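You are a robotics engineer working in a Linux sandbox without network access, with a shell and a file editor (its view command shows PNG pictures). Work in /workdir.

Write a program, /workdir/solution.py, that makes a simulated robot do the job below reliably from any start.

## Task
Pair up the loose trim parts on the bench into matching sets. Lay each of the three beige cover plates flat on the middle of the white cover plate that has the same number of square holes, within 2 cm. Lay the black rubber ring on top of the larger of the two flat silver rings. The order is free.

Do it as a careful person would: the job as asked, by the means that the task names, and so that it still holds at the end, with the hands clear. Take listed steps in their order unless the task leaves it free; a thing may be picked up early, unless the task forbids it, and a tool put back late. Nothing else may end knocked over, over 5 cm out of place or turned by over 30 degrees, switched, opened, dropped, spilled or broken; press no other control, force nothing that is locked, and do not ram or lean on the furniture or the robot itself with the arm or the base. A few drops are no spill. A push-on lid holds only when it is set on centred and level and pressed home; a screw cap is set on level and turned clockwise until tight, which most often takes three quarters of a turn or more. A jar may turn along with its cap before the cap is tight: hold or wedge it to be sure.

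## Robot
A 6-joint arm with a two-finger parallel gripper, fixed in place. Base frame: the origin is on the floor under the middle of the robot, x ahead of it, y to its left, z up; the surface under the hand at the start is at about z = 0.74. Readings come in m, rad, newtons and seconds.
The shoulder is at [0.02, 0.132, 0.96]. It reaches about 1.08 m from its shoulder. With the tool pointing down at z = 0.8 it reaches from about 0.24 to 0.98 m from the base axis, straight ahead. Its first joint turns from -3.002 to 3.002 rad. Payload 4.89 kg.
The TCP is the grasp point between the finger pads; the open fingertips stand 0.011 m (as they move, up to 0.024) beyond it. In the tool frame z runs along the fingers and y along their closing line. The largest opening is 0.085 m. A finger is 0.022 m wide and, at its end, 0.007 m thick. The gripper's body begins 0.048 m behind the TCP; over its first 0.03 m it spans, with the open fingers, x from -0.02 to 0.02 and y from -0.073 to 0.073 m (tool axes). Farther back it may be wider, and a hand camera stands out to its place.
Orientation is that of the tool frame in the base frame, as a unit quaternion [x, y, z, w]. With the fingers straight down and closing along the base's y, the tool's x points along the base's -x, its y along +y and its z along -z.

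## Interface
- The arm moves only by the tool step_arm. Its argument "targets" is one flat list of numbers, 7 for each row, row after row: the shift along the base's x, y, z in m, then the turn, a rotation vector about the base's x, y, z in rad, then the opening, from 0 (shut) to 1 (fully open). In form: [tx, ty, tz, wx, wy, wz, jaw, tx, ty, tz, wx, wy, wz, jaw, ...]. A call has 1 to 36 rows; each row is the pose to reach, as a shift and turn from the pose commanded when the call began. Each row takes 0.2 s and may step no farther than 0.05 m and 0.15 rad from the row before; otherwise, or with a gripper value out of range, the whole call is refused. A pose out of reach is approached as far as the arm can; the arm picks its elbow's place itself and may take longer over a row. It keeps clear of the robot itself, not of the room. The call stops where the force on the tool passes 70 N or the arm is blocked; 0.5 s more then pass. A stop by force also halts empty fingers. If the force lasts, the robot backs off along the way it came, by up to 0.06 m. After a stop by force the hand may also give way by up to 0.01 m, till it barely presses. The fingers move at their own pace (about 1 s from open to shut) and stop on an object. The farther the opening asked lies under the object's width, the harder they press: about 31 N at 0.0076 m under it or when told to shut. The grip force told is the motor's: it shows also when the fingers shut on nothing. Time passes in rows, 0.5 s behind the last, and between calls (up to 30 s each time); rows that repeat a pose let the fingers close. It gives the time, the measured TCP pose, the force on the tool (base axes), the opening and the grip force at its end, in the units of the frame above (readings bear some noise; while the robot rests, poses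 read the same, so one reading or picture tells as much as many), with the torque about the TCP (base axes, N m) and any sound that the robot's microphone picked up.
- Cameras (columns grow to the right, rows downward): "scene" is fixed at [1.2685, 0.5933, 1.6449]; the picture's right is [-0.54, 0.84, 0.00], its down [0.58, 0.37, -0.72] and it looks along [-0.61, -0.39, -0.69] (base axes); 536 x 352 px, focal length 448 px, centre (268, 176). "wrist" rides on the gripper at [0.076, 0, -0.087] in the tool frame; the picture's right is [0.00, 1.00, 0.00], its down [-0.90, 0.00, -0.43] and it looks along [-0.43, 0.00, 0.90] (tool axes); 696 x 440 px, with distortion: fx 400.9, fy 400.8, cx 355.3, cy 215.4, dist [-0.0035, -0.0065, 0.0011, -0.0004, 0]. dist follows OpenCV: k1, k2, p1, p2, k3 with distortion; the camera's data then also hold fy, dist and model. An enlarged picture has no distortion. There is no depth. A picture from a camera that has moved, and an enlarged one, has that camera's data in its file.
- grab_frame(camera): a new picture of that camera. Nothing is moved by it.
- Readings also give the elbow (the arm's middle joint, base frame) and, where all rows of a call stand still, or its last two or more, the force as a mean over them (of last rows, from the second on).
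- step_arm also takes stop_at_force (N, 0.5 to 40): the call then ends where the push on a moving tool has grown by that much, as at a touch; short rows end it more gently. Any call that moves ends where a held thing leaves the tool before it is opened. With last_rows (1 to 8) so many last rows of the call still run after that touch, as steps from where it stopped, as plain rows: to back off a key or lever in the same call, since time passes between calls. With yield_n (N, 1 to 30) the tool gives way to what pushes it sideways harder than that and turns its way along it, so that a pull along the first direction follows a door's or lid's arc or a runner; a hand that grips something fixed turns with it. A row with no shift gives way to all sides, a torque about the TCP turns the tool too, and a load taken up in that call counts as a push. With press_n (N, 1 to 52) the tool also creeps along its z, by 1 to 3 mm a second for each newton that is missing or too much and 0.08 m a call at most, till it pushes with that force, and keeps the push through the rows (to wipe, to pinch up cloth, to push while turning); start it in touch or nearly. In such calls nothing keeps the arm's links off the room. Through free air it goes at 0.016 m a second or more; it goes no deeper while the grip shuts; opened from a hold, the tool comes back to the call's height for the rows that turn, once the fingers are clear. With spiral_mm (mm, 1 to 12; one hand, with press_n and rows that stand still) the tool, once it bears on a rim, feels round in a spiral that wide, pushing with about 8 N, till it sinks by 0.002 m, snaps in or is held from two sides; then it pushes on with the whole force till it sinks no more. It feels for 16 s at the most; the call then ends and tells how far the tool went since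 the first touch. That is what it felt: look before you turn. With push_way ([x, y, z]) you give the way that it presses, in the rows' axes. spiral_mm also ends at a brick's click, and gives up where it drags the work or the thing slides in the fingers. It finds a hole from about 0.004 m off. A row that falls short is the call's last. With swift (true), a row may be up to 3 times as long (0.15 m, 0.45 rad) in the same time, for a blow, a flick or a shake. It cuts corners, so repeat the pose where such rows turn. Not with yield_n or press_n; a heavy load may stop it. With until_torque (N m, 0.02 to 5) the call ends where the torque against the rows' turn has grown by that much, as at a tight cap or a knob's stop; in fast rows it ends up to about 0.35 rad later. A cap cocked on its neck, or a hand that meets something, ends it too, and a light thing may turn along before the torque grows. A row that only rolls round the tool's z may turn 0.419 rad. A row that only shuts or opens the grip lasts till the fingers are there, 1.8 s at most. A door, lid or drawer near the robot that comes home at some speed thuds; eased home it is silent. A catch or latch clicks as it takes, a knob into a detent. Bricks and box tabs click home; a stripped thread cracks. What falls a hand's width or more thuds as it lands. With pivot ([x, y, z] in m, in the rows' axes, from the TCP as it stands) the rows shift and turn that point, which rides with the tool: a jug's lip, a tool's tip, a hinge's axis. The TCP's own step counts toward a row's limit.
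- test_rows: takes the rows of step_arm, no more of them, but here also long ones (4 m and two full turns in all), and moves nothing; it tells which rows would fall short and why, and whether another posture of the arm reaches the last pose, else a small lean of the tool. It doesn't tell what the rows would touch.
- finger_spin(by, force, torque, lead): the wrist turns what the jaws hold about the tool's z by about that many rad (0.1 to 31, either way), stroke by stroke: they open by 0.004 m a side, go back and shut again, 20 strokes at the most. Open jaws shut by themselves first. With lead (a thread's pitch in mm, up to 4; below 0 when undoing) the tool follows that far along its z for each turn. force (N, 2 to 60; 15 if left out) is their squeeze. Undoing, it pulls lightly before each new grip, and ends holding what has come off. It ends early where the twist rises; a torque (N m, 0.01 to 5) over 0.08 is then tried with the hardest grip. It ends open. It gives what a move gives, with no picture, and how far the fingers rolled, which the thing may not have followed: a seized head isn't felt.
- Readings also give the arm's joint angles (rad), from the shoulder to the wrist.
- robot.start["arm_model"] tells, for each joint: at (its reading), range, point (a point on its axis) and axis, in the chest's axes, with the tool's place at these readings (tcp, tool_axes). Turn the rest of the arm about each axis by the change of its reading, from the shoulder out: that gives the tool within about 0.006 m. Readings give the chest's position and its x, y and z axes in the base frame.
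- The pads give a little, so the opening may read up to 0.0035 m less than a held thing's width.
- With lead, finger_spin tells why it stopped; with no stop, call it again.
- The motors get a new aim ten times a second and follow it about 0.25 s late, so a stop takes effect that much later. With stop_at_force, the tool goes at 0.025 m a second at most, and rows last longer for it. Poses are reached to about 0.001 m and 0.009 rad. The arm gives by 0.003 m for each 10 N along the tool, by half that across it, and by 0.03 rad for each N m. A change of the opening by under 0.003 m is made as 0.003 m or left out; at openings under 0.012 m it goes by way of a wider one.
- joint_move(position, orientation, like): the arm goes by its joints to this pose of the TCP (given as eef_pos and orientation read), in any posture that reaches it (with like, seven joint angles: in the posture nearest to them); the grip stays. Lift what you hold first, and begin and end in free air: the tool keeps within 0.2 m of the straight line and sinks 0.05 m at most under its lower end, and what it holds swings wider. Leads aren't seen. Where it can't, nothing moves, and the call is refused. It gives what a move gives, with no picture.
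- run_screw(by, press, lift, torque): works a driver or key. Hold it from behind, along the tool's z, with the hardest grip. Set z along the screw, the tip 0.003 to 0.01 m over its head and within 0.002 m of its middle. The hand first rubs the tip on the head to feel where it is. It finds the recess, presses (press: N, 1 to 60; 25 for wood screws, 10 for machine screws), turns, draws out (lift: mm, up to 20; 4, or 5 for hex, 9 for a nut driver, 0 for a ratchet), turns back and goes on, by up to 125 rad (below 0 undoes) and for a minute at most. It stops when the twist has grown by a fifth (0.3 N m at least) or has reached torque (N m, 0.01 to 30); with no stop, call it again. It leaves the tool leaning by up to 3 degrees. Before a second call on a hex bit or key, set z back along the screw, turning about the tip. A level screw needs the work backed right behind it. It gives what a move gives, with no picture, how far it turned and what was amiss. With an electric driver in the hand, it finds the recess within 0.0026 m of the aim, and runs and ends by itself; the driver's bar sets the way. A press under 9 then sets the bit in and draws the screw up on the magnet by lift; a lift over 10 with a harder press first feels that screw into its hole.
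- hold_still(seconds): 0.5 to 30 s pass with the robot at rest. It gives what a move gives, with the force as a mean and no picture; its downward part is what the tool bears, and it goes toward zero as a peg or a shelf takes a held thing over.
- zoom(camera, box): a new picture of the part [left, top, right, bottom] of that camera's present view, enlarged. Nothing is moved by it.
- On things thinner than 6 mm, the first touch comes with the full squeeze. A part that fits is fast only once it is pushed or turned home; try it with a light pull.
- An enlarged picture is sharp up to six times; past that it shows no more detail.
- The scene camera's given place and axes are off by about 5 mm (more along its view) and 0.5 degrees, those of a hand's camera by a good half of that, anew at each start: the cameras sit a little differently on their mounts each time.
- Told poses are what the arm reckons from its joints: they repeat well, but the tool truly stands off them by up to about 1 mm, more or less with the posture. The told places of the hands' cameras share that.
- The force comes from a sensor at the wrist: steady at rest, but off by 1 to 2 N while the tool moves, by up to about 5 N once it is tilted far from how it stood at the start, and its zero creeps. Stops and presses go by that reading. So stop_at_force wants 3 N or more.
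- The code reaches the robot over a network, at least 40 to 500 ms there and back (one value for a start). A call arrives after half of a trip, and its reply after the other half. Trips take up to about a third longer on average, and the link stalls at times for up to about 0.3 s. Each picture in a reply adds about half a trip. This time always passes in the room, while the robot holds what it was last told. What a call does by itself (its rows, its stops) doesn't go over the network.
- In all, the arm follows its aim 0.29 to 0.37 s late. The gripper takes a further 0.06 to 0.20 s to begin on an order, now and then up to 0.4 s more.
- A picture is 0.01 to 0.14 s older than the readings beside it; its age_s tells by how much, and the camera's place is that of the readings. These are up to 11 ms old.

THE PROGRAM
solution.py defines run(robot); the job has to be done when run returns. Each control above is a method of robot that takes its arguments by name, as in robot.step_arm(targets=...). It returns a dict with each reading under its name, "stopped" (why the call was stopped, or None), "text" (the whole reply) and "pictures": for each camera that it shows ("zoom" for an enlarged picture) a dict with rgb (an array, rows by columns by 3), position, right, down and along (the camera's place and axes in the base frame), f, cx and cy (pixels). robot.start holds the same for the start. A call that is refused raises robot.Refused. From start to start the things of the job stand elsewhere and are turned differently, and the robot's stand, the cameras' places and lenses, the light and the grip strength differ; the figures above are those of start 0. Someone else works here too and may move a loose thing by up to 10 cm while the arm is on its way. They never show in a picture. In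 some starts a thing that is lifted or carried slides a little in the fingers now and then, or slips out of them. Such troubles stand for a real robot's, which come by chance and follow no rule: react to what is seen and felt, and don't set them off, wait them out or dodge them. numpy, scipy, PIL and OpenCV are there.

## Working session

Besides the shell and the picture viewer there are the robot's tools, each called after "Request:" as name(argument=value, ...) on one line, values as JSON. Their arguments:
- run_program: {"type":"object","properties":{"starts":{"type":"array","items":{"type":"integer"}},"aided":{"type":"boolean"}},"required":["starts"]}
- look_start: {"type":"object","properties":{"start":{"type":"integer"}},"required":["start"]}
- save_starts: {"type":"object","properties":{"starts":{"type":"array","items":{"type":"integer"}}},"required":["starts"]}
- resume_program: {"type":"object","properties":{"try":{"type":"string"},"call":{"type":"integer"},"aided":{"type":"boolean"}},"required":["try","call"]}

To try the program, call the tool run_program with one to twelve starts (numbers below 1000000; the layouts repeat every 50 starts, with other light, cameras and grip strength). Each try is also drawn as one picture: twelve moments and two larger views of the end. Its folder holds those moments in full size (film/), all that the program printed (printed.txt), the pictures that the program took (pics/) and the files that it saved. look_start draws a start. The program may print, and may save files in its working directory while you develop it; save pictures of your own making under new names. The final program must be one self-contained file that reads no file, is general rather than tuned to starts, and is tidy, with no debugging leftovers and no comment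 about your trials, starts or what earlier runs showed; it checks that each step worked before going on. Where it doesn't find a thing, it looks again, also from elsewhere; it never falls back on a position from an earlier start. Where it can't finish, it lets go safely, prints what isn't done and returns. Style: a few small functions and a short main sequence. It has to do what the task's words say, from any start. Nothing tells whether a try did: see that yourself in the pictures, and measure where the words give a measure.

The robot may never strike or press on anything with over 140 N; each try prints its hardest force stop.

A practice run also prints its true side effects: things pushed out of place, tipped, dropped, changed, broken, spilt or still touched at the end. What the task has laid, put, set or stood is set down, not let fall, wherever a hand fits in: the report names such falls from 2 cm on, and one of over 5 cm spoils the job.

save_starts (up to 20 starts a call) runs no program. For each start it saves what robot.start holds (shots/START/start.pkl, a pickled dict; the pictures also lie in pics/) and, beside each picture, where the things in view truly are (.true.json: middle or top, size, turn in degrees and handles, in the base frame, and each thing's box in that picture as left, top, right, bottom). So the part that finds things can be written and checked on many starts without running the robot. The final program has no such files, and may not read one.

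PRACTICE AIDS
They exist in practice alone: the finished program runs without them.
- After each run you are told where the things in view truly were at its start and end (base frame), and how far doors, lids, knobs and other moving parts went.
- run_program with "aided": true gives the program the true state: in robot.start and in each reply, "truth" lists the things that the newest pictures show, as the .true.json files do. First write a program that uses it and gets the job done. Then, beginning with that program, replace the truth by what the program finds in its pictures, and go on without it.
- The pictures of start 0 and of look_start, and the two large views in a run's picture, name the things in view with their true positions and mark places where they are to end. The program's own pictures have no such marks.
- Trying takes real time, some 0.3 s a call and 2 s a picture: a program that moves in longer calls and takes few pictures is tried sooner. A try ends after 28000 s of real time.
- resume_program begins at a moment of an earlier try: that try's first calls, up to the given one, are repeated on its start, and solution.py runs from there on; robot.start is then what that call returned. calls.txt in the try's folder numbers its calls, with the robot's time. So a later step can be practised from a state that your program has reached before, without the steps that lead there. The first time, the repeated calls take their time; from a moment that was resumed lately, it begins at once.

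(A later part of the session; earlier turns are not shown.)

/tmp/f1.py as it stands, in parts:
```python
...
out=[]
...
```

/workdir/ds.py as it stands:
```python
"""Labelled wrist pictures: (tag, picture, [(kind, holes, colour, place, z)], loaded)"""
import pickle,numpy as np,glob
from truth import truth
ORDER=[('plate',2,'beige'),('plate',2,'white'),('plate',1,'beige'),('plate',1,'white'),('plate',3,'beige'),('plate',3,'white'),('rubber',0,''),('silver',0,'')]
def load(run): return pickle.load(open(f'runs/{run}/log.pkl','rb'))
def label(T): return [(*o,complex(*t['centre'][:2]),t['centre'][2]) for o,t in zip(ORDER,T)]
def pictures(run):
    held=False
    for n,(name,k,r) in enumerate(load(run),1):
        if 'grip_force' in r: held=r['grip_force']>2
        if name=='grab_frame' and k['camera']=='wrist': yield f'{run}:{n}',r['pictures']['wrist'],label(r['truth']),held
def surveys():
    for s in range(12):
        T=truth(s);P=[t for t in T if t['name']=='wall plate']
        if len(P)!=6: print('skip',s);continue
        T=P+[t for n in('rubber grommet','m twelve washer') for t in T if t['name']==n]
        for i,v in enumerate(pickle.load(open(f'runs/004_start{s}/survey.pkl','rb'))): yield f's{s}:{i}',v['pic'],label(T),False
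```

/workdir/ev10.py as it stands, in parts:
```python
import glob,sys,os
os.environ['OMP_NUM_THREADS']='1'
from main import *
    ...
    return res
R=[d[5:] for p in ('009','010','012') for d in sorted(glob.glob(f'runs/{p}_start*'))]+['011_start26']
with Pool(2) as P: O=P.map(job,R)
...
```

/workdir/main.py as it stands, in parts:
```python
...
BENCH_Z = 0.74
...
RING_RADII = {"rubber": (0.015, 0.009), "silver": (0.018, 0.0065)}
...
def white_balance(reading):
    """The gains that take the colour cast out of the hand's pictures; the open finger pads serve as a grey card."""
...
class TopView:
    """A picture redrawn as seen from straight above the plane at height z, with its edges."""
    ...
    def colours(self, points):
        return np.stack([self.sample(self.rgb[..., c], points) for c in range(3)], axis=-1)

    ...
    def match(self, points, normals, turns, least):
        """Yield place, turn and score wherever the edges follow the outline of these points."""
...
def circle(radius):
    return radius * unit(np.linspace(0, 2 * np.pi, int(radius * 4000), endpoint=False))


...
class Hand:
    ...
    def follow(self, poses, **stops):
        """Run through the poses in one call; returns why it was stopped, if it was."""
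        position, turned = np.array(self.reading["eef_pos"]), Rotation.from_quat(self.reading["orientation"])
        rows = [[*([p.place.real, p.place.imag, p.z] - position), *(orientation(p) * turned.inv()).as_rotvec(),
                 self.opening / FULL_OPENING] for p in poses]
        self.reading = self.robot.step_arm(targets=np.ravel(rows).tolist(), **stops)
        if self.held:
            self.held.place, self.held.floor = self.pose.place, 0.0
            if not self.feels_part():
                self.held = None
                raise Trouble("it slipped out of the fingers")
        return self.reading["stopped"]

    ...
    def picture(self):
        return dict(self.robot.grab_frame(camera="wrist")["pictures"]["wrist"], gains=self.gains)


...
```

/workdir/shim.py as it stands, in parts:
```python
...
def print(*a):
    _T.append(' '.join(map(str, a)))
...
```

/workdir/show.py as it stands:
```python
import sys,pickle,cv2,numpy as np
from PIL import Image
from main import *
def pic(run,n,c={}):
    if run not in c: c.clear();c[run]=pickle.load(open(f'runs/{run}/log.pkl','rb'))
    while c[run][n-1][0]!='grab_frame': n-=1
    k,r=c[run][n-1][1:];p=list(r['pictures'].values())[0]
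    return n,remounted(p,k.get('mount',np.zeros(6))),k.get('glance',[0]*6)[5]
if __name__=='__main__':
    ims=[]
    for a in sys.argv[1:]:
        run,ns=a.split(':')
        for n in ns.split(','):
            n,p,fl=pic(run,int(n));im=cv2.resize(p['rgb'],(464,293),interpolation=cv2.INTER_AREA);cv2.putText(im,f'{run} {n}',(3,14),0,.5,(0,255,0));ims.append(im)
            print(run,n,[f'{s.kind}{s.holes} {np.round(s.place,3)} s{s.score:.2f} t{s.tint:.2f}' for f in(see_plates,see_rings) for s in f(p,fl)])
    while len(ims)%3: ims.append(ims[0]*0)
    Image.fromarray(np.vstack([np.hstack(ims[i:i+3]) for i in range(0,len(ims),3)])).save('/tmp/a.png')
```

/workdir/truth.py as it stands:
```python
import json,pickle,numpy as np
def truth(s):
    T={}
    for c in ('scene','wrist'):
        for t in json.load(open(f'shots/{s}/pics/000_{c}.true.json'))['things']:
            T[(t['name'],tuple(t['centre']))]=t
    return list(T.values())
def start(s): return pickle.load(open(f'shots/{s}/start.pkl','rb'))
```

Request:
run_program(starts=[106,322,230,29,318,656,305,250], aided=true)

```text
start 106: the program ran to its end; ended at 546 s after 284 calls; force stops 0; side effects: none; picture: runs/023_start106/film.png
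truly, at the start (base frame, m): wall plate middle [0.426, -0.342, 0.743], turned 0.0 degrees; wall plate middle [0.375, 0.249, 0.743], turned 9.0 degrees; wall plate middle [0.613, 0.105, 0.743], turned 10.0 degrees; wall plate middle [0.432, 0.79, 0.743], turned 164.0 degrees; wall plate middle [0.344, 0.486, 0.743], turned -10.0 degrees; wall plate middle [0.426, -0.175, 0.743], turned -133.0 degrees; rubber grommet middle [0.533, 0.286, 0.745], turned 55.0 degrees; m twelve washer middle [0.792, 0.482, 0.741], turned -105.0 degrees; m six washer middle [0.655, 0.23, 0.741], turned -90.0 degrees; lithium cell middle [0.618, -0.07, 0.749], turned -83.0 degrees; lithium cell middle [0.662, -0.07, 0.749], turned -88.0 degrees; insert press power switch middle [0.784, 0.272, 0.795], turned to -24.0 degrees (shut -24.0, open 24.0); lithium cell middle [0.706, -0.07, 0.749], turned -93.0 degrees; insert press handle middle [0.853, 0.34, 0.957], slid to -0.0 (shut 0.0, open 0.062); lithium cell middle [0.75, -0.07, 0.749], turned -98.0 degrees; keystone jack middle [0.616, -0.17, 0.755], turned -98.0 degrees
truly, at the end (base frame, m): wall plate middle [0.377, 0.249, 0.75], turned -171.0 degrees; wall plate middle [0.375, 0.249, 0.743], turned 9.0 degrees; wall plate middle [0.433, 0.791, 0.75], turned 164.0 degrees; wall plate middle [0.432, 0.79, 0.743], turned 164.0 degrees; wall plate middle [0.426, -0.173, 0.75], turned -134.0 degrees; wall plate middle [0.426, -0.175, 0.743], turned -133.0 degrees; rubber grommet middle [0.791, 0.481, 0.748], turned 54.0 degrees; m twelve washer middle [0.792, 0.482, 0.741], turned -105.0 degrees; insert press handle middle [0.853, 0.34, 0.957], slid to -0.0 (shut 0.0, open 0.062); m six washer middle [0.655, 0.23, 0.741],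 turned -90.0 degrees
truly, parts that move: insert press power switch turns from -24 (shut) to 24 (open) degrees: -24 at the start, -24 to -24 on the way, -24 at the end; insert press handle slides from 0 (shut) to 62 (open) mm: -0 at the start, -0 to -0 on the way, -0 at the end; cable tester test button slides from 0 (shut) to 3 (open) mm: -0 at the start, -0 to -0 on the way, -0 at the end; white lead second plug latch tab turns from 0 (shut) to 7 (open) degrees: -0 at the start, -0 to -0 on the way, -0 at the end; label printer print button slides from 0 (shut) to 3 (open) mm: -0 at the start, -0 to -0 on the way, -0 at the end

start 322: the program ran to its end; ended at 240 s after 117 calls; force stops 0; side effects: none; picture: runs/023_start322/film.png
truly, at the start (base frame, m): wall plate middle [0.593, -0.447, 0.743], turned 0.0 degrees; wall plate middle [0.622, 0.301, 0.743], turned -64.0 degrees; wall plate middle [0.597, -0.069, 0.743], turned 10.0 degrees; wall plate middle [0.689, 0.462, 0.743], turned 66.0 degrees; wall plate middle [0.758, 0.331, 0.743], turned -10.0 degrees; wall plate middle [0.71, -0.286, 0.743], turned 12.0 degrees; rubber grommet middle [0.897, -0.035, 0.745], turned 50.0 degrees; m twelve washer middle [0.607, 0.196, 0.741], turned -23.0 degrees; m six washer middle [0.84, 0.064, 0.741], turned -90.0 degrees; lithium cell middle [0.868, -0.27, 0.749], turned -83.0 degrees
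truly, at the end (base frame, m): wall plate middle [0.622, 0.301, 0.75], turned 116.0 degrees; wall plate middle [0.622, 0.301, 0.743], turned -64.0 degrees; wall plate middle [0.689, 0.463, 0.75], turned 66.0 degrees; wall plate middle [0.689, 0.462, 0.743], turned 66.0 degrees; wall plate middle [0.71, -0.286, 0.75], turned -168.0 degrees; wall plate middle [0.71, -0.286, 0.743], turned 12.0 degrees; rubber grommet middle [0.607, 0.196, 0.748], turned 72.0 degrees; m twelve washer middle [0.607, 0.196, 0.741], turned -24.0 degrees
truly, parts that move: insert press power switch turns from -24 (shut) to 24 (open) degrees: -24 at the start, -24 to -24 on the way, -24 at the end; cable tester test button slides from 0 (shut) to 3 (open) mm: -0 at the start, -0 to -0 on the way, -0 at the end; insert press handle slides from 0 (shut) to 62 (open) mm: -0 at the start, -0 to -0 on the way, -0 at the end; white lead first plug latch tab turns from 0 (shut) to 7 (open) degrees: -0 at the start, -0 to -0 on the way, -0 at the end

start 230: the program ran to its end; ended at 436 s after 237 calls; force stops 0; side effects: none; picture: runs/023_start230/film.png
truly, at the start (base frame, m): wall plate middle [0.822, -0.37, 0.743], turned 0.0 degrees; wall plate middle [0.657, 0.004, 0.743], turned 114.0 degrees; wall plate middle [0.791, -0.044, 0.743], turned 10.0 degrees; wall plate middle [0.727, 0.707, 0.743], turned -110.0 degrees; wall plate middle [0.714, 0.223, 0.743], turned -10.0 degrees; wall plate middle [0.927, -0.078, 0.743], turned -18.0 degrees; rubber grommet middle [0.885, 0.03, 0.745], turned 161.0 degrees; m twelve washer middle [0.752, 0.134, 0.741], turned -169.0 degrees; lithium cell middle [0.918, -0.27, 0.749], turned -83.0 degrees;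 m six washer middle [0.89, 0.124, 0.741], turned -90.0 degrees; lithium cell middle [0.962, -0.27, 0.749], turned -88.0 degrees
truly, at the end (base frame, m): wall plate middle [0.656, 0.004, 0.75], turned 113.0 degrees; wall plate middle [0.657, 0.005, 0.743], turned 114.0 degrees; wall plate middle [0.727, 0.708, 0.75], turned 101.0 degrees; wall plate middle [0.727, 0.707, 0.743], turned -110.0 degrees; wall plate middle [0.927, -0.078, 0.75], turned -18.0 degrees; wall plate middle [0.929, -0.079, 0.743], turned -18.0 degrees; rubber grommet middle [0.751, 0.134, 0.748], turned 170.0 degrees; m twelve washer middle [0.752, 0.134, 0.741], turned -169.0 degrees
truly, parts that move: insert press handle slides from 0 (shut) to 62 (open) mm: -0 at the start, -0 to -0 on the way, -0 at the end; insert press power switch turns from -24 (shut) to 24 (open) degrees: -24 at the start, -24 to -24 on the way, -24 at the end; white lead second plug latch tab turns from 0 (shut) to 7 (open) degrees: -0 at the start, -0 to -0 on the way, -0 at the end; white lead first plug latch tab turns from 0 (shut) to 7 (open) degrees: -0 at the start, -0 to -0 on the way, -0 at the end; cell tester test button slides from 0 (shut) to 3 (open) mm: -0 at the start, -0 to -0 on the way, -0 at the end

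start 29: the program ran to its end; ended at 441 s after 215 calls; force stops 0; side effects: none; picture: runs/023_start29/film.png
truly, at the start (base frame, m): wall plate middle [0.827, -0.436, 0.743], turned 0.0 degrees; wall plate middle [0.839, 0.131, 0.743], turned -102.0 degrees; wall plate middle [0.936, -0.108, 0.743], turned 10.0 degrees; wall plate middle [0.825, 0.467, 0.743], turned -79.0 degrees; wall plate middle [0.722, 0.278, 0.743], turned -10.0 degrees; wall plate middle [0.783, -0.13, 0.743], turned 87.0 degrees; rubber grommet middle [0.856, -0.237, 0.745], turned 41.0 degrees; m twelve washer middle [0.932, 0.158, 0.741], turned -97.0 degrees
truly, at the end (base frame, m): wall plate middle [0.838, 0.13, 0.75], turned 79.0 degrees; wall plate middle [0.839, 0.131, 0.743], turned -101.0 degrees; wall plate middle [0.823, 0.465, 0.75], turned 102.0 degrees; wall plate middle [0.825, 0.467, 0.743], turned -79.0 degrees; wall plate middle [0.783, -0.132, 0.75], turned -93.0 degrees; wall plate middle [0.783, -0.13, 0.743], turned 87.0 degrees; rubber grommet middle [0.93, 0.157, 0.748], turned 173.0 degrees; m twelve washer middle [0.932, 0.158, 0.741], turned -97.0 degrees
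truly, parts that move: insert press power switch turns from -24 (shut) to 24 (open) degrees: -24 at the start, -24 to -24 on the way, -24 at the end; insert press handle slides from 0 (shut) to 62 (open) mm: -0 at the start, -0 to -0 on the way, -0 at the end; white lead second plug latch tab turns from 0 (shut) to 7 (open) degrees: -0 at the start, -0 to -0 on the way, -0 at the end; cell tester test button slides from 0 (shut) to 3 (open) mm: -0 at the start, -0 to -0 on the way, -0 at the end

start 318: the program ran to its end; ended at 446 s after 229 calls; force stops 0; side effects: none; picture: runs/023_start318/film.png
truly, at the start (base frame, m): wall plate middle [0.683, -0.439, 0.743], turned 0.0 degrees; wall plate middle [0.732, 0.059, 0.743], turned 126.0 degrees; wall plate middle [0.913, -0.05, 0.743], turned 10.0 degrees; wall plate middle [0.732, 0.532, 0.743], turned 73.0 degrees; wall plate middle [0.76, 0.212, 0.743], turned -10.0 degrees; wall plate middle [0.966, -0.196, 0.743], turned -28.0 degrees; rubber grommet middle [0.91, 0.056, 0.745], turned 12.0 degrees; m twelve washer middle [0.914, 0.114, 0.741], turned -151.0 degrees
truly, at the end (base frame, m): wall plate middle [0.731, 0.056, 0.75], turned 127.0 degrees; wall plate middle [0.732, 0.059, 0.743], turned 126.0 degrees; wall plate middle [0.731, 0.531, 0.75], turned 73.0 degrees; wall plate middle [0.732, 0.532, 0.743], turned 73.0 degrees; wall plate middle [0.967, -0.196, 0.75], turned -28.0 degrees; wall plate middle [0.966, -0.196, 0.743], turned -28.0 degrees; rubber grommet middle [0.912, 0.113, 0.748], turned 16.0 degrees; m twelve washer middle [0.914, 0.114, 0.741], turned -151.0 degrees
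truly, parts that move: insert press handle slides from 0 (shut) to 62 (open) mm: -0 at the start, -0 to -0 on the way, -0 at the end; insert press power switch turns from -24 (shut) to 24 (open) degrees: -24 at the start, -24 to -24 on the way, -24 at the end

start 656: the program ran to its end; ended at 312 s after 134 calls; force stops 0; side effects: none; picture: runs/023_start656/film.png
truly, at the start (base frame, m): wall plate middle [0.426, -0.342, 0.743], turned 0.0 degrees; wall plate middle [0.375, 0.249, 0.743], turned 9.0 degrees; wall plate middle [0.613, 0.105, 0.743], turned 10.0 degrees; wall plate middle [0.432, 0.79, 0.743], turned 164.0 degrees; wall plate middle [0.344, 0.486, 0.743], turned -10.0 degrees; wall plate middle [0.426, -0.175, 0.743], turned -133.0 degrees; rubber grommet middle [0.533, 0.286, 0.745], turned 55.0 degrees; m twelve washer middle [0.792, 0.482, 0.741], turned -105.0 degrees; m six washer middle [0.655, 0.23, 0.741], turned -90.0 degrees; insert press power switch middle [0.784, 0.272, 0.795], turned to -24.0 degrees (shut -24.0, open 24.0); white test lead middle [0.601, 0.624, 0.743]; insert press handle middle [0.853, 0.34, 0.957], slid to -0.0 (shut 0.0, open 0.062)
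truly, at the end (base frame, m): wall plate middle [0.376, 0.25, 0.75], turned -171.0 degrees; wall plate middle [0.375, 0.249, 0.743], turned 9.0 degrees; wall plate middle [0.434, 0.792, 0.75], turned 164.0 degrees; wall plate middle [0.432, 0.79, 0.743], turned 164.0 degrees; wall plate middle [0.426, -0.174, 0.75], turned -133.0 degrees; wall plate middle [0.426, -0.175, 0.743], turned -133.0 degrees; rubber grommet middle [0.79, 0.482, 0.748], turned 57.0 degrees; m twelve washer middle [0.792, 0.482, 0.741], turned -105.0 degrees; insert press handle middle [0.853, 0.34, 0.957], slid to -0.0 (shut 0.0, open 0.062); m six washer middle [0.655, 0.23, 0.741], turned -90.0 degrees
truly, parts that move: insert press power switch turns from -24 (shut) to 24 (open) degrees: -24 at the start, -24 to -24 on the way, -24 at the end; insert press handle slides from 0 (shut) to 62 (open) mm: -0 at the start, -0 to -0 on the way, -0 at the end; white lead second plug latch tab turns from 0 (shut) to 7 (open) degrees: -0 at the start, -0 to -0 on the way, -0 at the end

start 305: the program ran to its end; ended at 250 s after 126 calls; force stops 0; side effects: none; picture: runs/023_start305/film.png
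truly, at the start (base frame, m): wall plate middle [0.839, -0.504, 0.743], turned 0.0 degrees; wall plate middle [0.67, 0.007, 0.743], turned -169.0 degrees; wall plate middle [0.743, -0.13, 0.743], turned 10.0 degrees; wall plate middle [0.699, 0.423, 0.743], turned 58.0 degrees; wall plate middle [0.815, 0.06, 0.743], turned -10.0 degrees; wall plate middle [0.696, -0.328, 0.743], turned -55.0 degrees; rubber grommet middle [0.923, 0.029, 0.744], turned -175.0 degrees; m twelve washer middle [0.668, 0.164, 0.741], turned 68.0 degrees
truly, at the end (base frame, m): wall plate middle [0.67, 0.008, 0.75], turned 11.0 degrees; wall plate middle [0.67, 0.007, 0.743], turned -169.0 degrees; wall plate middle [0.699, 0.423, 0.75], turned 58.0 degrees; wall plate middle [0.699, 0.423, 0.743], turned 58.0 degrees; wall plate middle [0.698, -0.327, 0.75], turned -55.0 degrees; wall plate middle [0.696, -0.328, 0.743], turned -55.0 degrees; rubber grommet middle [0.667, 0.163, 0.748], turned -162.0 degrees; m twelve washer middle [0.668, 0.164, 0.741], turned 68.0 degrees
truly, parts that move: insert press handle slides from 0 (shut) to 62 (open) mm: -0 at the start, -0 to -0 on the way, -0 at the end; insert press power switch turns from -24 (shut) to 24 (open) degrees: -24 at the start, -24 to -24 on the way, -24 at the end

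start 250: the program ran to its end; ended at 328 s after 175 calls; force stops 0; side effects: none; picture: runs/023_start250/film.png
truly, at the start (base frame, m): wall plate middle [0.646, -0.447, 0.743], turned 0.0 degrees; wall plate middle [0.687, 0.146, 0.743], turned -58.0 degrees; wall plate middle [0.647, -0.02, 0.743], turned 10.0 degrees; wall plate middle [0.663, 0.609, 0.743], turned -163.0 degrees; wall plate middle [0.657, 0.403, 0.743], turned -10.0 degrees; wall plate middle [0.869, -0.093, 0.743], turned -153.0 degrees; rubber grommet middle [0.858, 0.135, 0.745], turned 120.0 degrees; m twelve washer middle [0.755, 0.412, 0.741], turned 37.0 degrees
truly, at the end (base frame, m): wall plate middle [0.686, 0.145, 0.75], turned 121.0 degrees; wall plate middle [0.687, 0.147, 0.743], turned -58.0 degrees; wall plate middle [0.662, 0.608, 0.75], turned -164.0 degrees; wall plate middle [0.663, 0.609, 0.743], turned -163.0 degrees; wall plate middle [0.869, -0.095, 0.75], turned -153.0 degrees; wall plate middle [0.869, -0.093, 0.743], turned -153.0 degrees; rubber grommet middle [0.754, 0.41, 0.748], turned 137.0 degrees; m twelve washer middle [0.755, 0.412, 0.741], turned 37.0 degrees
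truly, parts that move: white lead second plug latch tab turns from 0 (shut) to 7 (open) degrees: -0 at the start, -0 to -0 on the way, -0 at the end; insert press handle slides from 0 (shut) to 62 (open) mm: -0 at the start, -0 to -0 on the way, -0 at the end; insert press power switch turns from -24 (shut) to 24 (open) degrees: -24 at the start, -24 to -24 on the way, -24 at the end; cable tester test button slides from 0 (shut) to 3 (open) mm: -0 at the start, -0 to -0 on the way, -0 at the end; cable tester power switch turns from -24 (shut) to 24 (open) degrees: -24 at the start, -24 to -24 on the way, -24 at the end; green lead first plug latch tab turns from 0 (shut) to 7 (open) degrees: -0 at the start, -0 to -0 on the way, -0 at the end
```

```bash
cd /workdir && python rep.py 023 | grep -v moved | cut -c1-220 | sed 's/np.float64//g'; for d in runs/023_*; do echo $d; grep survey $d/trace.txt | awk '{printf "%s/%s ", $(NF-1), $NF} END {print ""}'; done
```

```text
== 023_start29 calls 215 t=441 ['6 [ 0.7 -0.6 -3. ] [-0.09 -0.02 -0.07] 0.34'] parts 8
     2 x The beige 1-hole plate: it slipped out of the fingers.
     1 x The beige 2-hole plate: it slipped out of the fingers.
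     1 x The beige 3-hole plate: it slipped out of the fingers.
     2 x The rubber ring: it slipped out of the fingers.
     end mm [2.8, 1.4, 2.0, 2.2] z [0.75, 0.75, 0.75, 0.748] tilt [0, 0, 0, 180] glance err med 2.6 worst [(3.8, 145), (3.8, 165)] missed [163, 180, 198, 200, 210, 212]
== 023_start106 calls 284 t=546 ['6 [-1.1  2.1  1.6] [0.16 0.04 0.13] 0.2'] parts 8
     4 x The beige 3-hole plate: it slipped out of the fingers.
     9 x The beige 3-hole plate: not to be seen.
     end mm [1.4, 2.0, 2.0, 1.4] z [0.75, 0.75, 0.75, 0.748] tilt [0, 0, 0, 0] glance err med 1.4 worst [(2.9, 116), (3.0, 229)] missed [131, 133, 135, 137, 143, 145, 147, 149, 155, 157, 159, 161, 167, 169]
== 023_start230 calls 237 t=436 ['6 [ 1.5  2.2 -2.7] [0.18 0.26 0.05] 0.4'] parts 8
     2 x The beige 2-hole plate: it slipped out of the fingers.
     1 x The beige 2-hole plate: the fingers did not get round it.
     2 x straddle 6 True
     2 x The beige 3-hole plate: it slipped out of the fingers.
     1 x The beige 3-hole plate: the fingers did not get round it.
     1 x straddle 5 True
     end mm [1.0, 1.4, 2.2, 1.0] z [0.75, 0.75, 0.75, 0.748] tilt [0, 0, 0, 0] glance err med 2.7 worst [(4.0, 224), (4.2, 236)] missed [80, 175, 177, 179, 181, 220, 222, 232, 234]
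== 023_start250 calls 175 t=328 ['6 [-1.4 -0.6 -1.7] [-0.23  0.02 -0.31] 0.35'] parts 8
     2 x The beige 1-hole plate: it slipped out of the fingers.
     1 x The beige 2-hole plate: it slipped out of the fingers.
     1 x The rubber ring: it slipped out of the fingers.
     end mm [1.4, 2.2, 2.0, 2.2] z [0.75, 0.75, 0.75, 0.748] tilt [0, 0, 0, 0] glance err med 1.8 worst [(3.2, 152), (3.4, 137)] missed []
== 023_start305 calls 126 t=250 ['6 [ 1.2  0.4 -8. ] [-0.16  0.25  0.02] 0.26'] parts 8
     1 x The beige 2-hole plate: the fingers did not get round it.
     end mm [0.0, 1.0, 2.2, 1.4] z [0.75, 0.75, 0.75, 0.748] tilt [0, 0, 0, 0] glance err med 1.2 worst [(2.7, 102), (4.9, 125)] missed []
== 023_start318 calls 229 t=446 ['6 [ 0.4  2.2 -4.4] [ 0.14 -0.02 -0.16] 0.3'] parts 8
     2 x The beige 2-hole plate: the fingers did not get round it.
     6 x The beige 2-hole plate: it slipped out of the fingers.
     1 x straddle 5 True
     end mm [1.4, 3.2, 1.0, 2.2] z [0.75, 0.75, 0.75, 0.748] tilt [0, 0, 0, 0] glance err med 1.7 worst [(3.2, 220), (3.3, 47)] missed [148]
== 023_start322 calls 117 t=240 ['6 [-0.1  2.5  3.1] [ 0.14  0.28 -0.07] 0.29'] parts 8
     end mm [1.0, 0.0, 0.0, 0.0] z [0.75, 0.75, 0.75, 0.748] tilt [0, 0, 0, 0] glance err med 0.9 worst [(1.8, 108), (2.1, 91)] missed []
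== 023_start656 calls 134 t=312 ['6 [ 2.5 -1.4 -0.3] [-0.05  0.15 -0.15] 0.42'] parts 8
     1 x The beige 3-hole plate: it slipped out of the fingers.
     end mm [2.8, 1.4, 1.0, 2.0] z [0.75, 0.75, 0.75, 0.748] tilt [0, 0, 0, 0] glance err med 1.6 worst [(3.0, 108), (4.0, 110)] missed []
runs/023_start106
2.01/0.3 1.46/0.38 2.27/0.34 1.87/0.0 1.09/0.0 1.5/-0.05 0.79/-0.04 1.01/-0.04 
runs/023_start230
3.45/0.28 4.19/0.28 1.91/0.27 3.07/0.0 1.49/0.0 2.31/0.04 0.84/0.03 5.01/0.04 
runs/023_start250
1.48/0.3 0.8/0.3 1.64/0.3 2.38/0.0 0.99/0.0 1.43/0.02 1.69/0.02 2.07/0.03 
runs/023_start29
2.13/0.25 1.9/0.28 1.65/0.25 3.2/0.0 0.9/0.0 1.48/-0.07 3.05/-0.06 1.54/-0.04 
runs/023_start305
2.79/0.32 1.84/0.32 2.29/0.32 2.65/0.0 1.11/0.0 0.78/0.04 1.61/0.02 2.48/0.02 
runs/023_start318
2.39/0.19 0.78/0.27 1.35/0.2 3.17/0.0 0.94/0.0 1.4/-0.09 1.51/-0.09 1.71/-0.1 
runs/023_start322
0.75/0.28 2.84/0.27 2.08/0.27 1.8/0.0 1.44/0.0 2.05/0.1 1.01/0.12 2.46/0.11 
runs/023_start656
1.59/0.19 1.36/0.21 1.5/0.18 2.01/0.0 1.17/0.0 2.4/0.0 0.75/0.0 0.86/0.0 
```

```bash
cd /workdir && sed -n '/\[12[0-9]\]/,/\[139\]/p' runs/023_start106/trace.txt | cut -c1-150 | head -24; python - <<'E'
from ds import *
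L=load('023_start106')
for n in (131,): print([(t['centre'],t['yaw'],t['tilt']) for t in L[n-1][2]['truth'][:8]])
E
python show.py 023_start106:131,133,135,137 023_start230:175,177,220 023_start29:163,198 | cut -c1-260
```

```text
  [120] t=264.2 [0.372  0.2567 0.7663] w=0.0784 g=0.2 F=[0.5, -0.8, 1.7] stopped in row 13: the force on the tool changed by as much as was ask
  [121] t=265.5 [0.3719 0.2568 0.7696] w=0.0784 g=0.0 F=[0.4, 0.2, -0.1] 
  [122] t=267.4 [0.3719 0.2568 0.7698] w=0.0699 g=23.7 F=[0.5, 0.3, 0.0] 
  [123] t=268.8 [0.3709 0.2562 0.8052] w=0.0699 g=23.4 F=[0.9, -0.2, -1.4] 
  [124] t=271.6 [ 0.4097 -0.0354  0.8056] w=0.0612 g=0.5 F=[1.0, 0.1, -0.3] stopped in row 10: the held thing left the tool; the commanded pose is
The beige 3-hole plate: it slipped out of the fingers.
  [125] t=273.1 [ 0.4098 -0.0355  0.8056] w=0.0612 g=0.0 F=[0.9, -0.3, -0.4] 
  [126] t=274.3 [ 0.4098 -0.0353  0.8146] w=0.0612 g=0.0 F=[1.2, -0.8, -0.4] 
  [127] t=277.4 [ 0.4776 -0.0421  1.1302] w=0.0852 g=0.1 F=[0.8, -0.3, -0.9] 
  [128] t=279.5 [ 0.4392 -0.1807  1.1301] w=0.0852 g=0.1 F=[1.1, 0.2, 0.1] 
  [129] glance plate3 True (0.4275-0.1745j) 136.6 partner (0.4097-0.0354j)
  [130] t=282.9 [ 0.4783 -0.0423  1.1298] w=0.0852 g=0.0 F=[-0.1, -0.9, -0.1] 
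  [131] glance plate3b False (0.4097-0.0354j) 35.7 partner (0.4275-0.1747j)
  [132] t=285.9 [0.4779 0.042  1.1298] w=0.0852 g=0.2 F=[0.1, -0.9, -0.2] 
  [133] glance plate3b False (0.4097-0.0354j) 35.7 partner (0.4276-0.1747j)
  [134] t=289.2 [ 0.4614 -0.1253  1.1306] w=0.0852 g=0.1 F=[0.0, 0.5, -0.7] 
  [135] glance plate3b False (0.4097-0.0354j) 35.7 partner (0.4275-0.1744j)
  [136] t=292.1 [ 0.4771 -0.0416  1.1298] w=0.0852 g=0.0 F=[0.7, -0.2, 0.7] 
  [137] glance plate3b False (0.4097-0.0354j) 35.7 partner (0.4274-0.1745j)
The beige 3-hole plate: not to be seen.
  [138] t=294.9 [ 0.477  -0.0417  1.1299] w=0.0852 g=0.1 F=[0.6, -0.6, 0.5] 
  [139] t=296.1 [ 0.477  -0.0417  1.1299] w=0.0852 g=0.0 F=[0.5, -0.5, 0.5] 
[([0.377, 0.249, 0.75], -171.0, 0), ([0.375, 0.249, 0.743], 9.0, 0), ([0.433, 0.791, 0.75], 164.0, 0), ([0.432, 0.79, 0.743], 164.0, 0), ([0.404, 0.025, 0.743], -92.0, 0), ([0.426, -0.175, 0.743], -133.0, 0), ([0.533, 0.286, 0.745], 55.0, 0), ([0.792, 0.482, 0.741], -105.0, 0)]
023_start106 131 ['plate3 (0.427-0.175j) s0.86 t0.26']
023_start106 133 ['plate3 (0.428-0.175j) s0.93 t0.31']
023_start106 135 ['plate3 (0.427-0.174j) s0.92 t0.27']
023_start106 137 ['plate3 (0.427-0.175j) s0.87 t0.23']
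023_start230 175 ['plate3 (0.932-0.078j) s0.87 t0.24', 'rubber0 (0.885+0.033j) s0.68 t0.00', 'silver0 (0.751+0.137j) s0.95 t0.00']
023_start230 177 ['plate3 (0.932-0.079j) s0.81 t0.20', 'rubber0 (0.885+0.032j) s0.68 t0.00', 'silver0 (0.751+0.136j) s0.87 t0.00']
023_start230 220 ['plate2 (0.655+0.006j) s0.93 t0.24']
023_start29 163 ['plate3 (0.782-0.132j) s0.91 t0.39', 'plate2 (0.837+0.13j) s0.66 t0.27', 'silver0 (0.931+0.157j) s0.73 t0.00']
023_start29 198 ['plate3 (0.782-0.136j) s0.64 t0.39', 'plate1 (0.822+0.464j) s0.90 t0.35', 'plate2 (0.837+0.128j) s0.93 t0.36']
```

View /tmp/a.png

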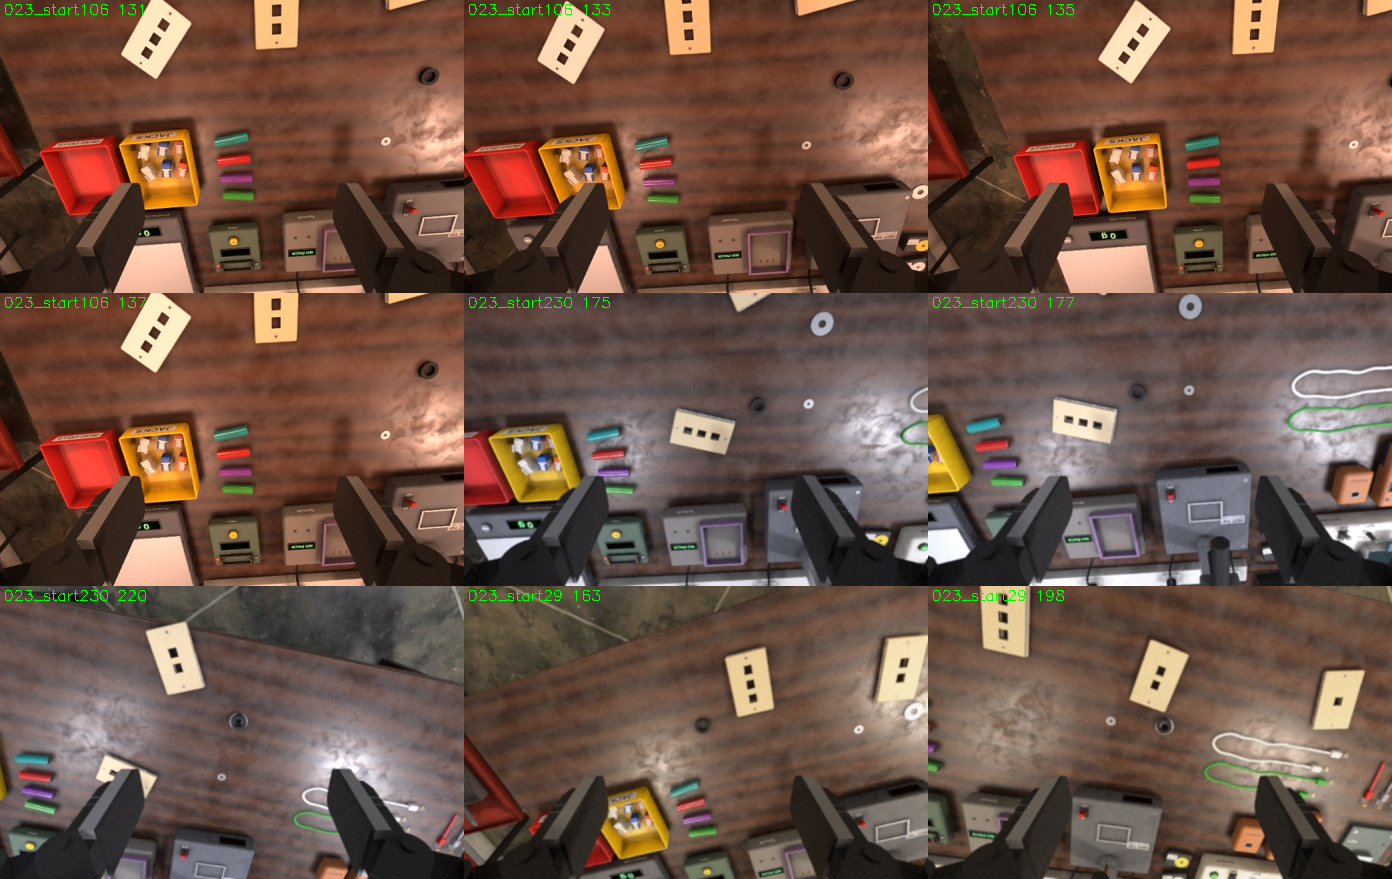

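```bash
cd /workdir && cat > ev11.py <<'E'
import glob,sys,os
os.environ['OMP_NUM_THREADS']='1'
import main
from main import *
from ds import *
from multiprocessing import Pool
cv2.setNumThreads(1)
C={'same':(0,0),'blur':(1.4,0),'n6':(0,6),'n9':(0,9)}
def warp(p,c):
    b,n=C[c];x=np.float32(p['rgb'])
    if b: x=cv2.GaussianBlur(x,(0,0),b)
    if n: x=x+np.random.normal(0,n,x.shape)
    return dict(p,rgb=np.uint8(np.clip(x+.5,0,255)))
def edges(view,mode):
    r,g,b=np.moveaxis(np.log(view.rgb),2,0);shown=view.edges!=0
    if mode=='old': return
    sig={'w':(1,1.5),'w2':(1.5,2.2),'s':(1.5,2.2),'lum':(1.2,0),'lum2':(1.6,0)}[mode]
    if sig[1]: layers=[cv2.GaussianBlur(c,(0,0),s) for c,s in(((r+g+b)/3,sig[0]),(2*(r-g),sig[1]),(2*(g-b),sig[1]))]
    else: layers=[cv2.GaussianBlur((2*r+g+b)/4,(0,0),sig[0])]
    slopes=[cv2.Sobel(c,-1,0,1)+1j*cv2.Sobel(c,-1,1,0) for c in layers]
    if mode[0]=='w': slopes=[s/(np.median(abs(s[shown]))+.003) for s in slopes]
    power=sum(abs(s)**2 for s in slopes);power+=4*np.median(power[shown])+1e-4
    view.edges=shown*sum(s**2 for s in slopes)/power;view.weighted_edges=view.edges*np.sqrt(power)
MODES=['old','s','w2','lum','lum2']
def job(run):
    L=load(run);pics=[]
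    for name,k,r in L:
        if name=='step_arm':
            if r['eef_pos'][2]<1.1 and pics: break
            rd=r
        if name=='grab_frame' and k['camera']=='wrist': pics.append((r['pictures']['wrist'],rd));T=label(r['truth'])
    gains=white_balance(dict(pics[0][1],pictures={'wrist':pics[0][0]}));out=[]
    outer,inner=RING_RADII['rubber'];outline=np.r_[circle(outer),circle(inner)]
    for c in C:
        for p,_ in pics[:6]:
            base=TopView(dict(warp(p,c),gains=gains),BENCH_Z+.0063,.001)
            import copy
            for m in MODES:
                view=copy.copy(base);edges(view,m)
                for place,_,score in view.match(outline,outline/abs(outline),[0.],.4):
                    hole,wall,around=(np.median(view.colours(place+circle(r)),axis=0) for r in(inner/2,(outer+inner)/2,outer+.011))
                    plain=all(c_[1]<1.08*c_[0] and c_.max()<1.7*c_.min() for c_ in(hole,around))
                    if plain and wall.max()<1.3*wall.min() and wall[0]<min(.93*around[0],170):
                        out.append((run,c,m,abs(place-T[6][3])<.015,float(score),place))
    return out
R=[d[5:] for p in ('023',) for d in sorted(glob.glob(f'runs/{p}_start*'))]+['009_start10','009_start17','012_start102','012_start121','010_start80','011_start26']
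with Pool(2) as P: O=sum(P.map(job,R),[])
pickle.dump(O,open('/tmp/ring.pkl','wb'))
for c in C:
    for m in MODES:
        best=sorted(max([o[4] for o in O if o[:4]==(r,c,m,True)] or [0]) for r in R)
        t=np.array([o[4] for o in O if o[1:4]==(c,m,True)]);f=np.sort([o[4] for o in O if o[1:4]==(c,m,False)])
        print(c,m,'true n',len(t),'p10/50',np.round(np.percentile(t,[10,50]),2),'worst best',np.round(best[:3],2),'false n',len(f),np.round(f[-4:],2))
E
time timeout 570 python ev11.py
```

```text
same old true n 55 p10/50 [0.67 0.74] worst best [0.67 0.74 0.74] false n 29 [0.49 0.51 0.52 0.54]
same s true n 55 p10/50 [0.65 0.71] worst best [0.69 0.71 0.72] false n 46 [0.52 0.53 0.56 0.58]
same w2 true n 55 p10/50 [0.63 0.7 ] worst best [0.69 0.7  0.71] false n 31 [0.53 0.57 0.57 0.59]
same lum true n 56 p10/50 [0.61 0.71] worst best [0.68 0.7  0.7 ] false n 63 [0.52 0.57 0.6  0.62]
same lum2 true n 56 p10/50 [0.59 0.68] worst best [0.65 0.68 0.69] false n 71 [0.56 0.61 0.61 0.62]
blur old true n 54 p10/50 [0.61 0.68] worst best [0.67 0.67 0.68] false n 33 [0.46 0.47 0.48 0.6 ]
blur s true n 53 p10/50 [0.59 0.65] worst best [0.64 0.65 0.66] false n 45 [0.47 0.49 0.49 0.49]
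blur w2 true n 53 p10/50 [0.57 0.64] worst best [0.63 0.64 0.64] false n 32 [0.46 0.48 0.68 0.73]
blur lum true n 54 p10/50 [0.55 0.64] worst best [0.63 0.64 0.66] false n 102 [0.68 0.69 0.72 0.73]
blur lum2 true n 55 p10/50 [0.52 0.62] worst best [0.62 0.63 0.64] false n 116 [0.7  0.71 0.73 0.74]
n6 old true n 42 p10/50 [0.42 0.49] worst best [0.   0.44 0.48] false n 2 [0.41 0.46]
n6 s true n 49 p10/50 [0.48 0.55] worst best [0.   0.55 0.55] false n 7 [0.42 0.44 0.44 0.51]
n6 w2 true n 49 p10/50 [0.5  0.58] worst best [0.   0.56 0.56] false n 8 [0.43 0.44 0.44 0.51]
n6 lum true n 49 p10/50 [0.58 0.69] worst best [0.   0.66 0.69] false n 43 [0.5  0.5  0.58 0.58]
n6 lum2 true n 51 p10/50 [0.58 0.66] worst best [0.64 0.66 0.68] false n 58 [0.52 0.54 0.59 0.59]
n9 old true n 15 p10/50 [0.41 0.47] worst best [0 0 0] false n 1 [0.44]
n9 s true n 36 p10/50 [0.43 0.49] worst best [0.   0.44 0.47] false n 3 [0.41 0.45 0.54]
n9 w2 true n 46 p10/50 [0.45 0.53] worst best [0.48 0.48 0.52] false n 4 [0.43 0.45 0.46 0.6 ]
n9 lum true n 52 p10/50 [0.55 0.66] worst best [0.64 0.66 0.67] false n 24 [0.47 0.49 0.52 0.53]
n9 lum2 true n 50 p10/50 [0.55 0.65] worst best [0.64 0.65 0.65] false n 46 [0.55 0.56 0.58 0.67]
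real	3m17.456s
user	5m37.126s
sys	0m2.812s
```

```bash
cd /workdir && python - <<'E'
s=open('ev11.py').read()
a=s.index("    sig={");b=s.index("    power=sum")
s=s[:a]+'''    k,sl={'c3':(.3,1.),'c5':(.5,1.),'c3s':(.3,1.2),'c5s':(.5,1.2)}[mode]
    layers=[cv2.GaussianBlur(c,(0,0),s) for c,s in(((2*r+g+b)/4,sl),(2*(r-g),1.5),(2*(g-b),1.5))]
    slopes=[cv2.Sobel(c,-1,0,1)+1j*cv2.Sobel(c,-1,1,0) for c in layers]
    grain=[np.median(abs(s[shown]))+1e-4 for s in slopes]
    slopes[1:]=[s*min(1,k*grain[0]/g_) for s,g_ in zip(slopes[1:],grain[1:])]
    if mode=='c3' and np.random.rand()<.03: print(np.round(grain,3))
'''+s[b:]
s=s.replace("MODES=['old','s','w2','lum','lum2']","MODES=['old','c3','c5','c3s','c5s']")
open('ev12.py','w').write(s)
E
time timeout 570 python ev12.py
```

```text
[0.088 0.045 0.038]
[0.1   0.133 0.146]
[0.132 0.238 0.234]
[0.076 0.043 0.032]
[0.071 0.043 0.039]
[0.12  0.142 0.146]
[0.124 0.232 0.26 ]
[0.083 0.049 0.036]
[0.076 0.051 0.043]
same old true n 55 p10/50 [0.67 0.74] worst best [0.67 0.74 0.74] false n 29 [0.49 0.51 0.52 0.54]
same c3 true n 55 p10/50 [0.66 0.74] worst best [0.68 0.7  0.74] false n 36 [0.51 0.53 0.56 0.57]
same c5 true n 55 p10/50 [0.67 0.74] worst best [0.67 0.72 0.74] false n 28 [0.53 0.54 0.54 0.55]
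same c3s true n 56 p10/50 [0.65 0.73] worst best [0.67 0.7  0.73] false n 47 [0.51 0.54 0.57 0.58]
same c5s true n 55 p10/50 [0.66 0.73] worst best [0.66 0.71 0.73] false n 33 [0.5  0.54 0.54 0.55]
blur old true n 54 p10/50 [0.61 0.68] worst best [0.67 0.67 0.68] false n 33 [0.46 0.47 0.48 0.6 ]
blur c3 true n 54 p10/50 [0.6  0.66] worst best [0.64 0.66 0.67] false n 51 [0.49 0.49 0.49 0.52]
blur c5 true n 54 p10/50 [0.61 0.67] worst best [0.66 0.67 0.68] false n 36 [0.46 0.47 0.47 0.49]
blur c3s true n 53 p10/50 [0.59 0.65] worst best [0.63 0.66 0.67] false n 56 [0.49 0.5  0.51 0.52]
blur c5s true n 54 p10/50 [0.6  0.67] worst best [0.66 0.66 0.67] false n 41 [0.47 0.47 0.48 0.5 ]
n6 old true n 44 p10/50 [0.42 0.49] worst best [0.42 0.47 0.48] false n 5 [0.42 0.44 0.5  0.52]
n6 c3 true n 52 p10/50 [0.56 0.67] worst best [0.64 0.67 0.68] false n 14 [0.47 0.49 0.52 0.52]
n6 c5 true n 52 p10/50 [0.54 0.64] worst best [0.62 0.64 0.65] false n 10 [0.46 0.48 0.48 0.49]
n6 c3s true n 53 p10/50 [0.56 0.67] worst best [0.64 0.66 0.67] false n 22 [0.48 0.49 0.54 0.54]
n6 c5s true n 54 p10/50 [0.54 0.64] worst best [0.62 0.64 0.64] false n 11 [0.45 0.47 0.49 0.49]
n9 old true n 15 p10/50 [0.43 0.47] worst best [0 0 0] false n 1 [0.43]
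n9 c3 true n 50 p10/50 [0.53 0.64] worst best [0.61 0.63 0.65] false n 16 [0.47 0.48 0.49 0.51]
n9 c5 true n 50 p10/50 [0.49 0.6 ] worst best [0.58 0.61 0.62] false n 10 [0.44 0.44 0.44 0.47]
n9 c3s true n 50 p10/50 [0.54 0.63] worst best [0.62 0.63 0.64] false n 22 [0.49 0.5  0.51 0.52]
n9 c5s true n 50 p10/50 [0.5 0.6] worst best [0.58 0.61 0.61] false n 13 [0.45 0.46 0.47 0.49]
real	3m37.753s
user	6m16.391s
sys	0m2.239s
```

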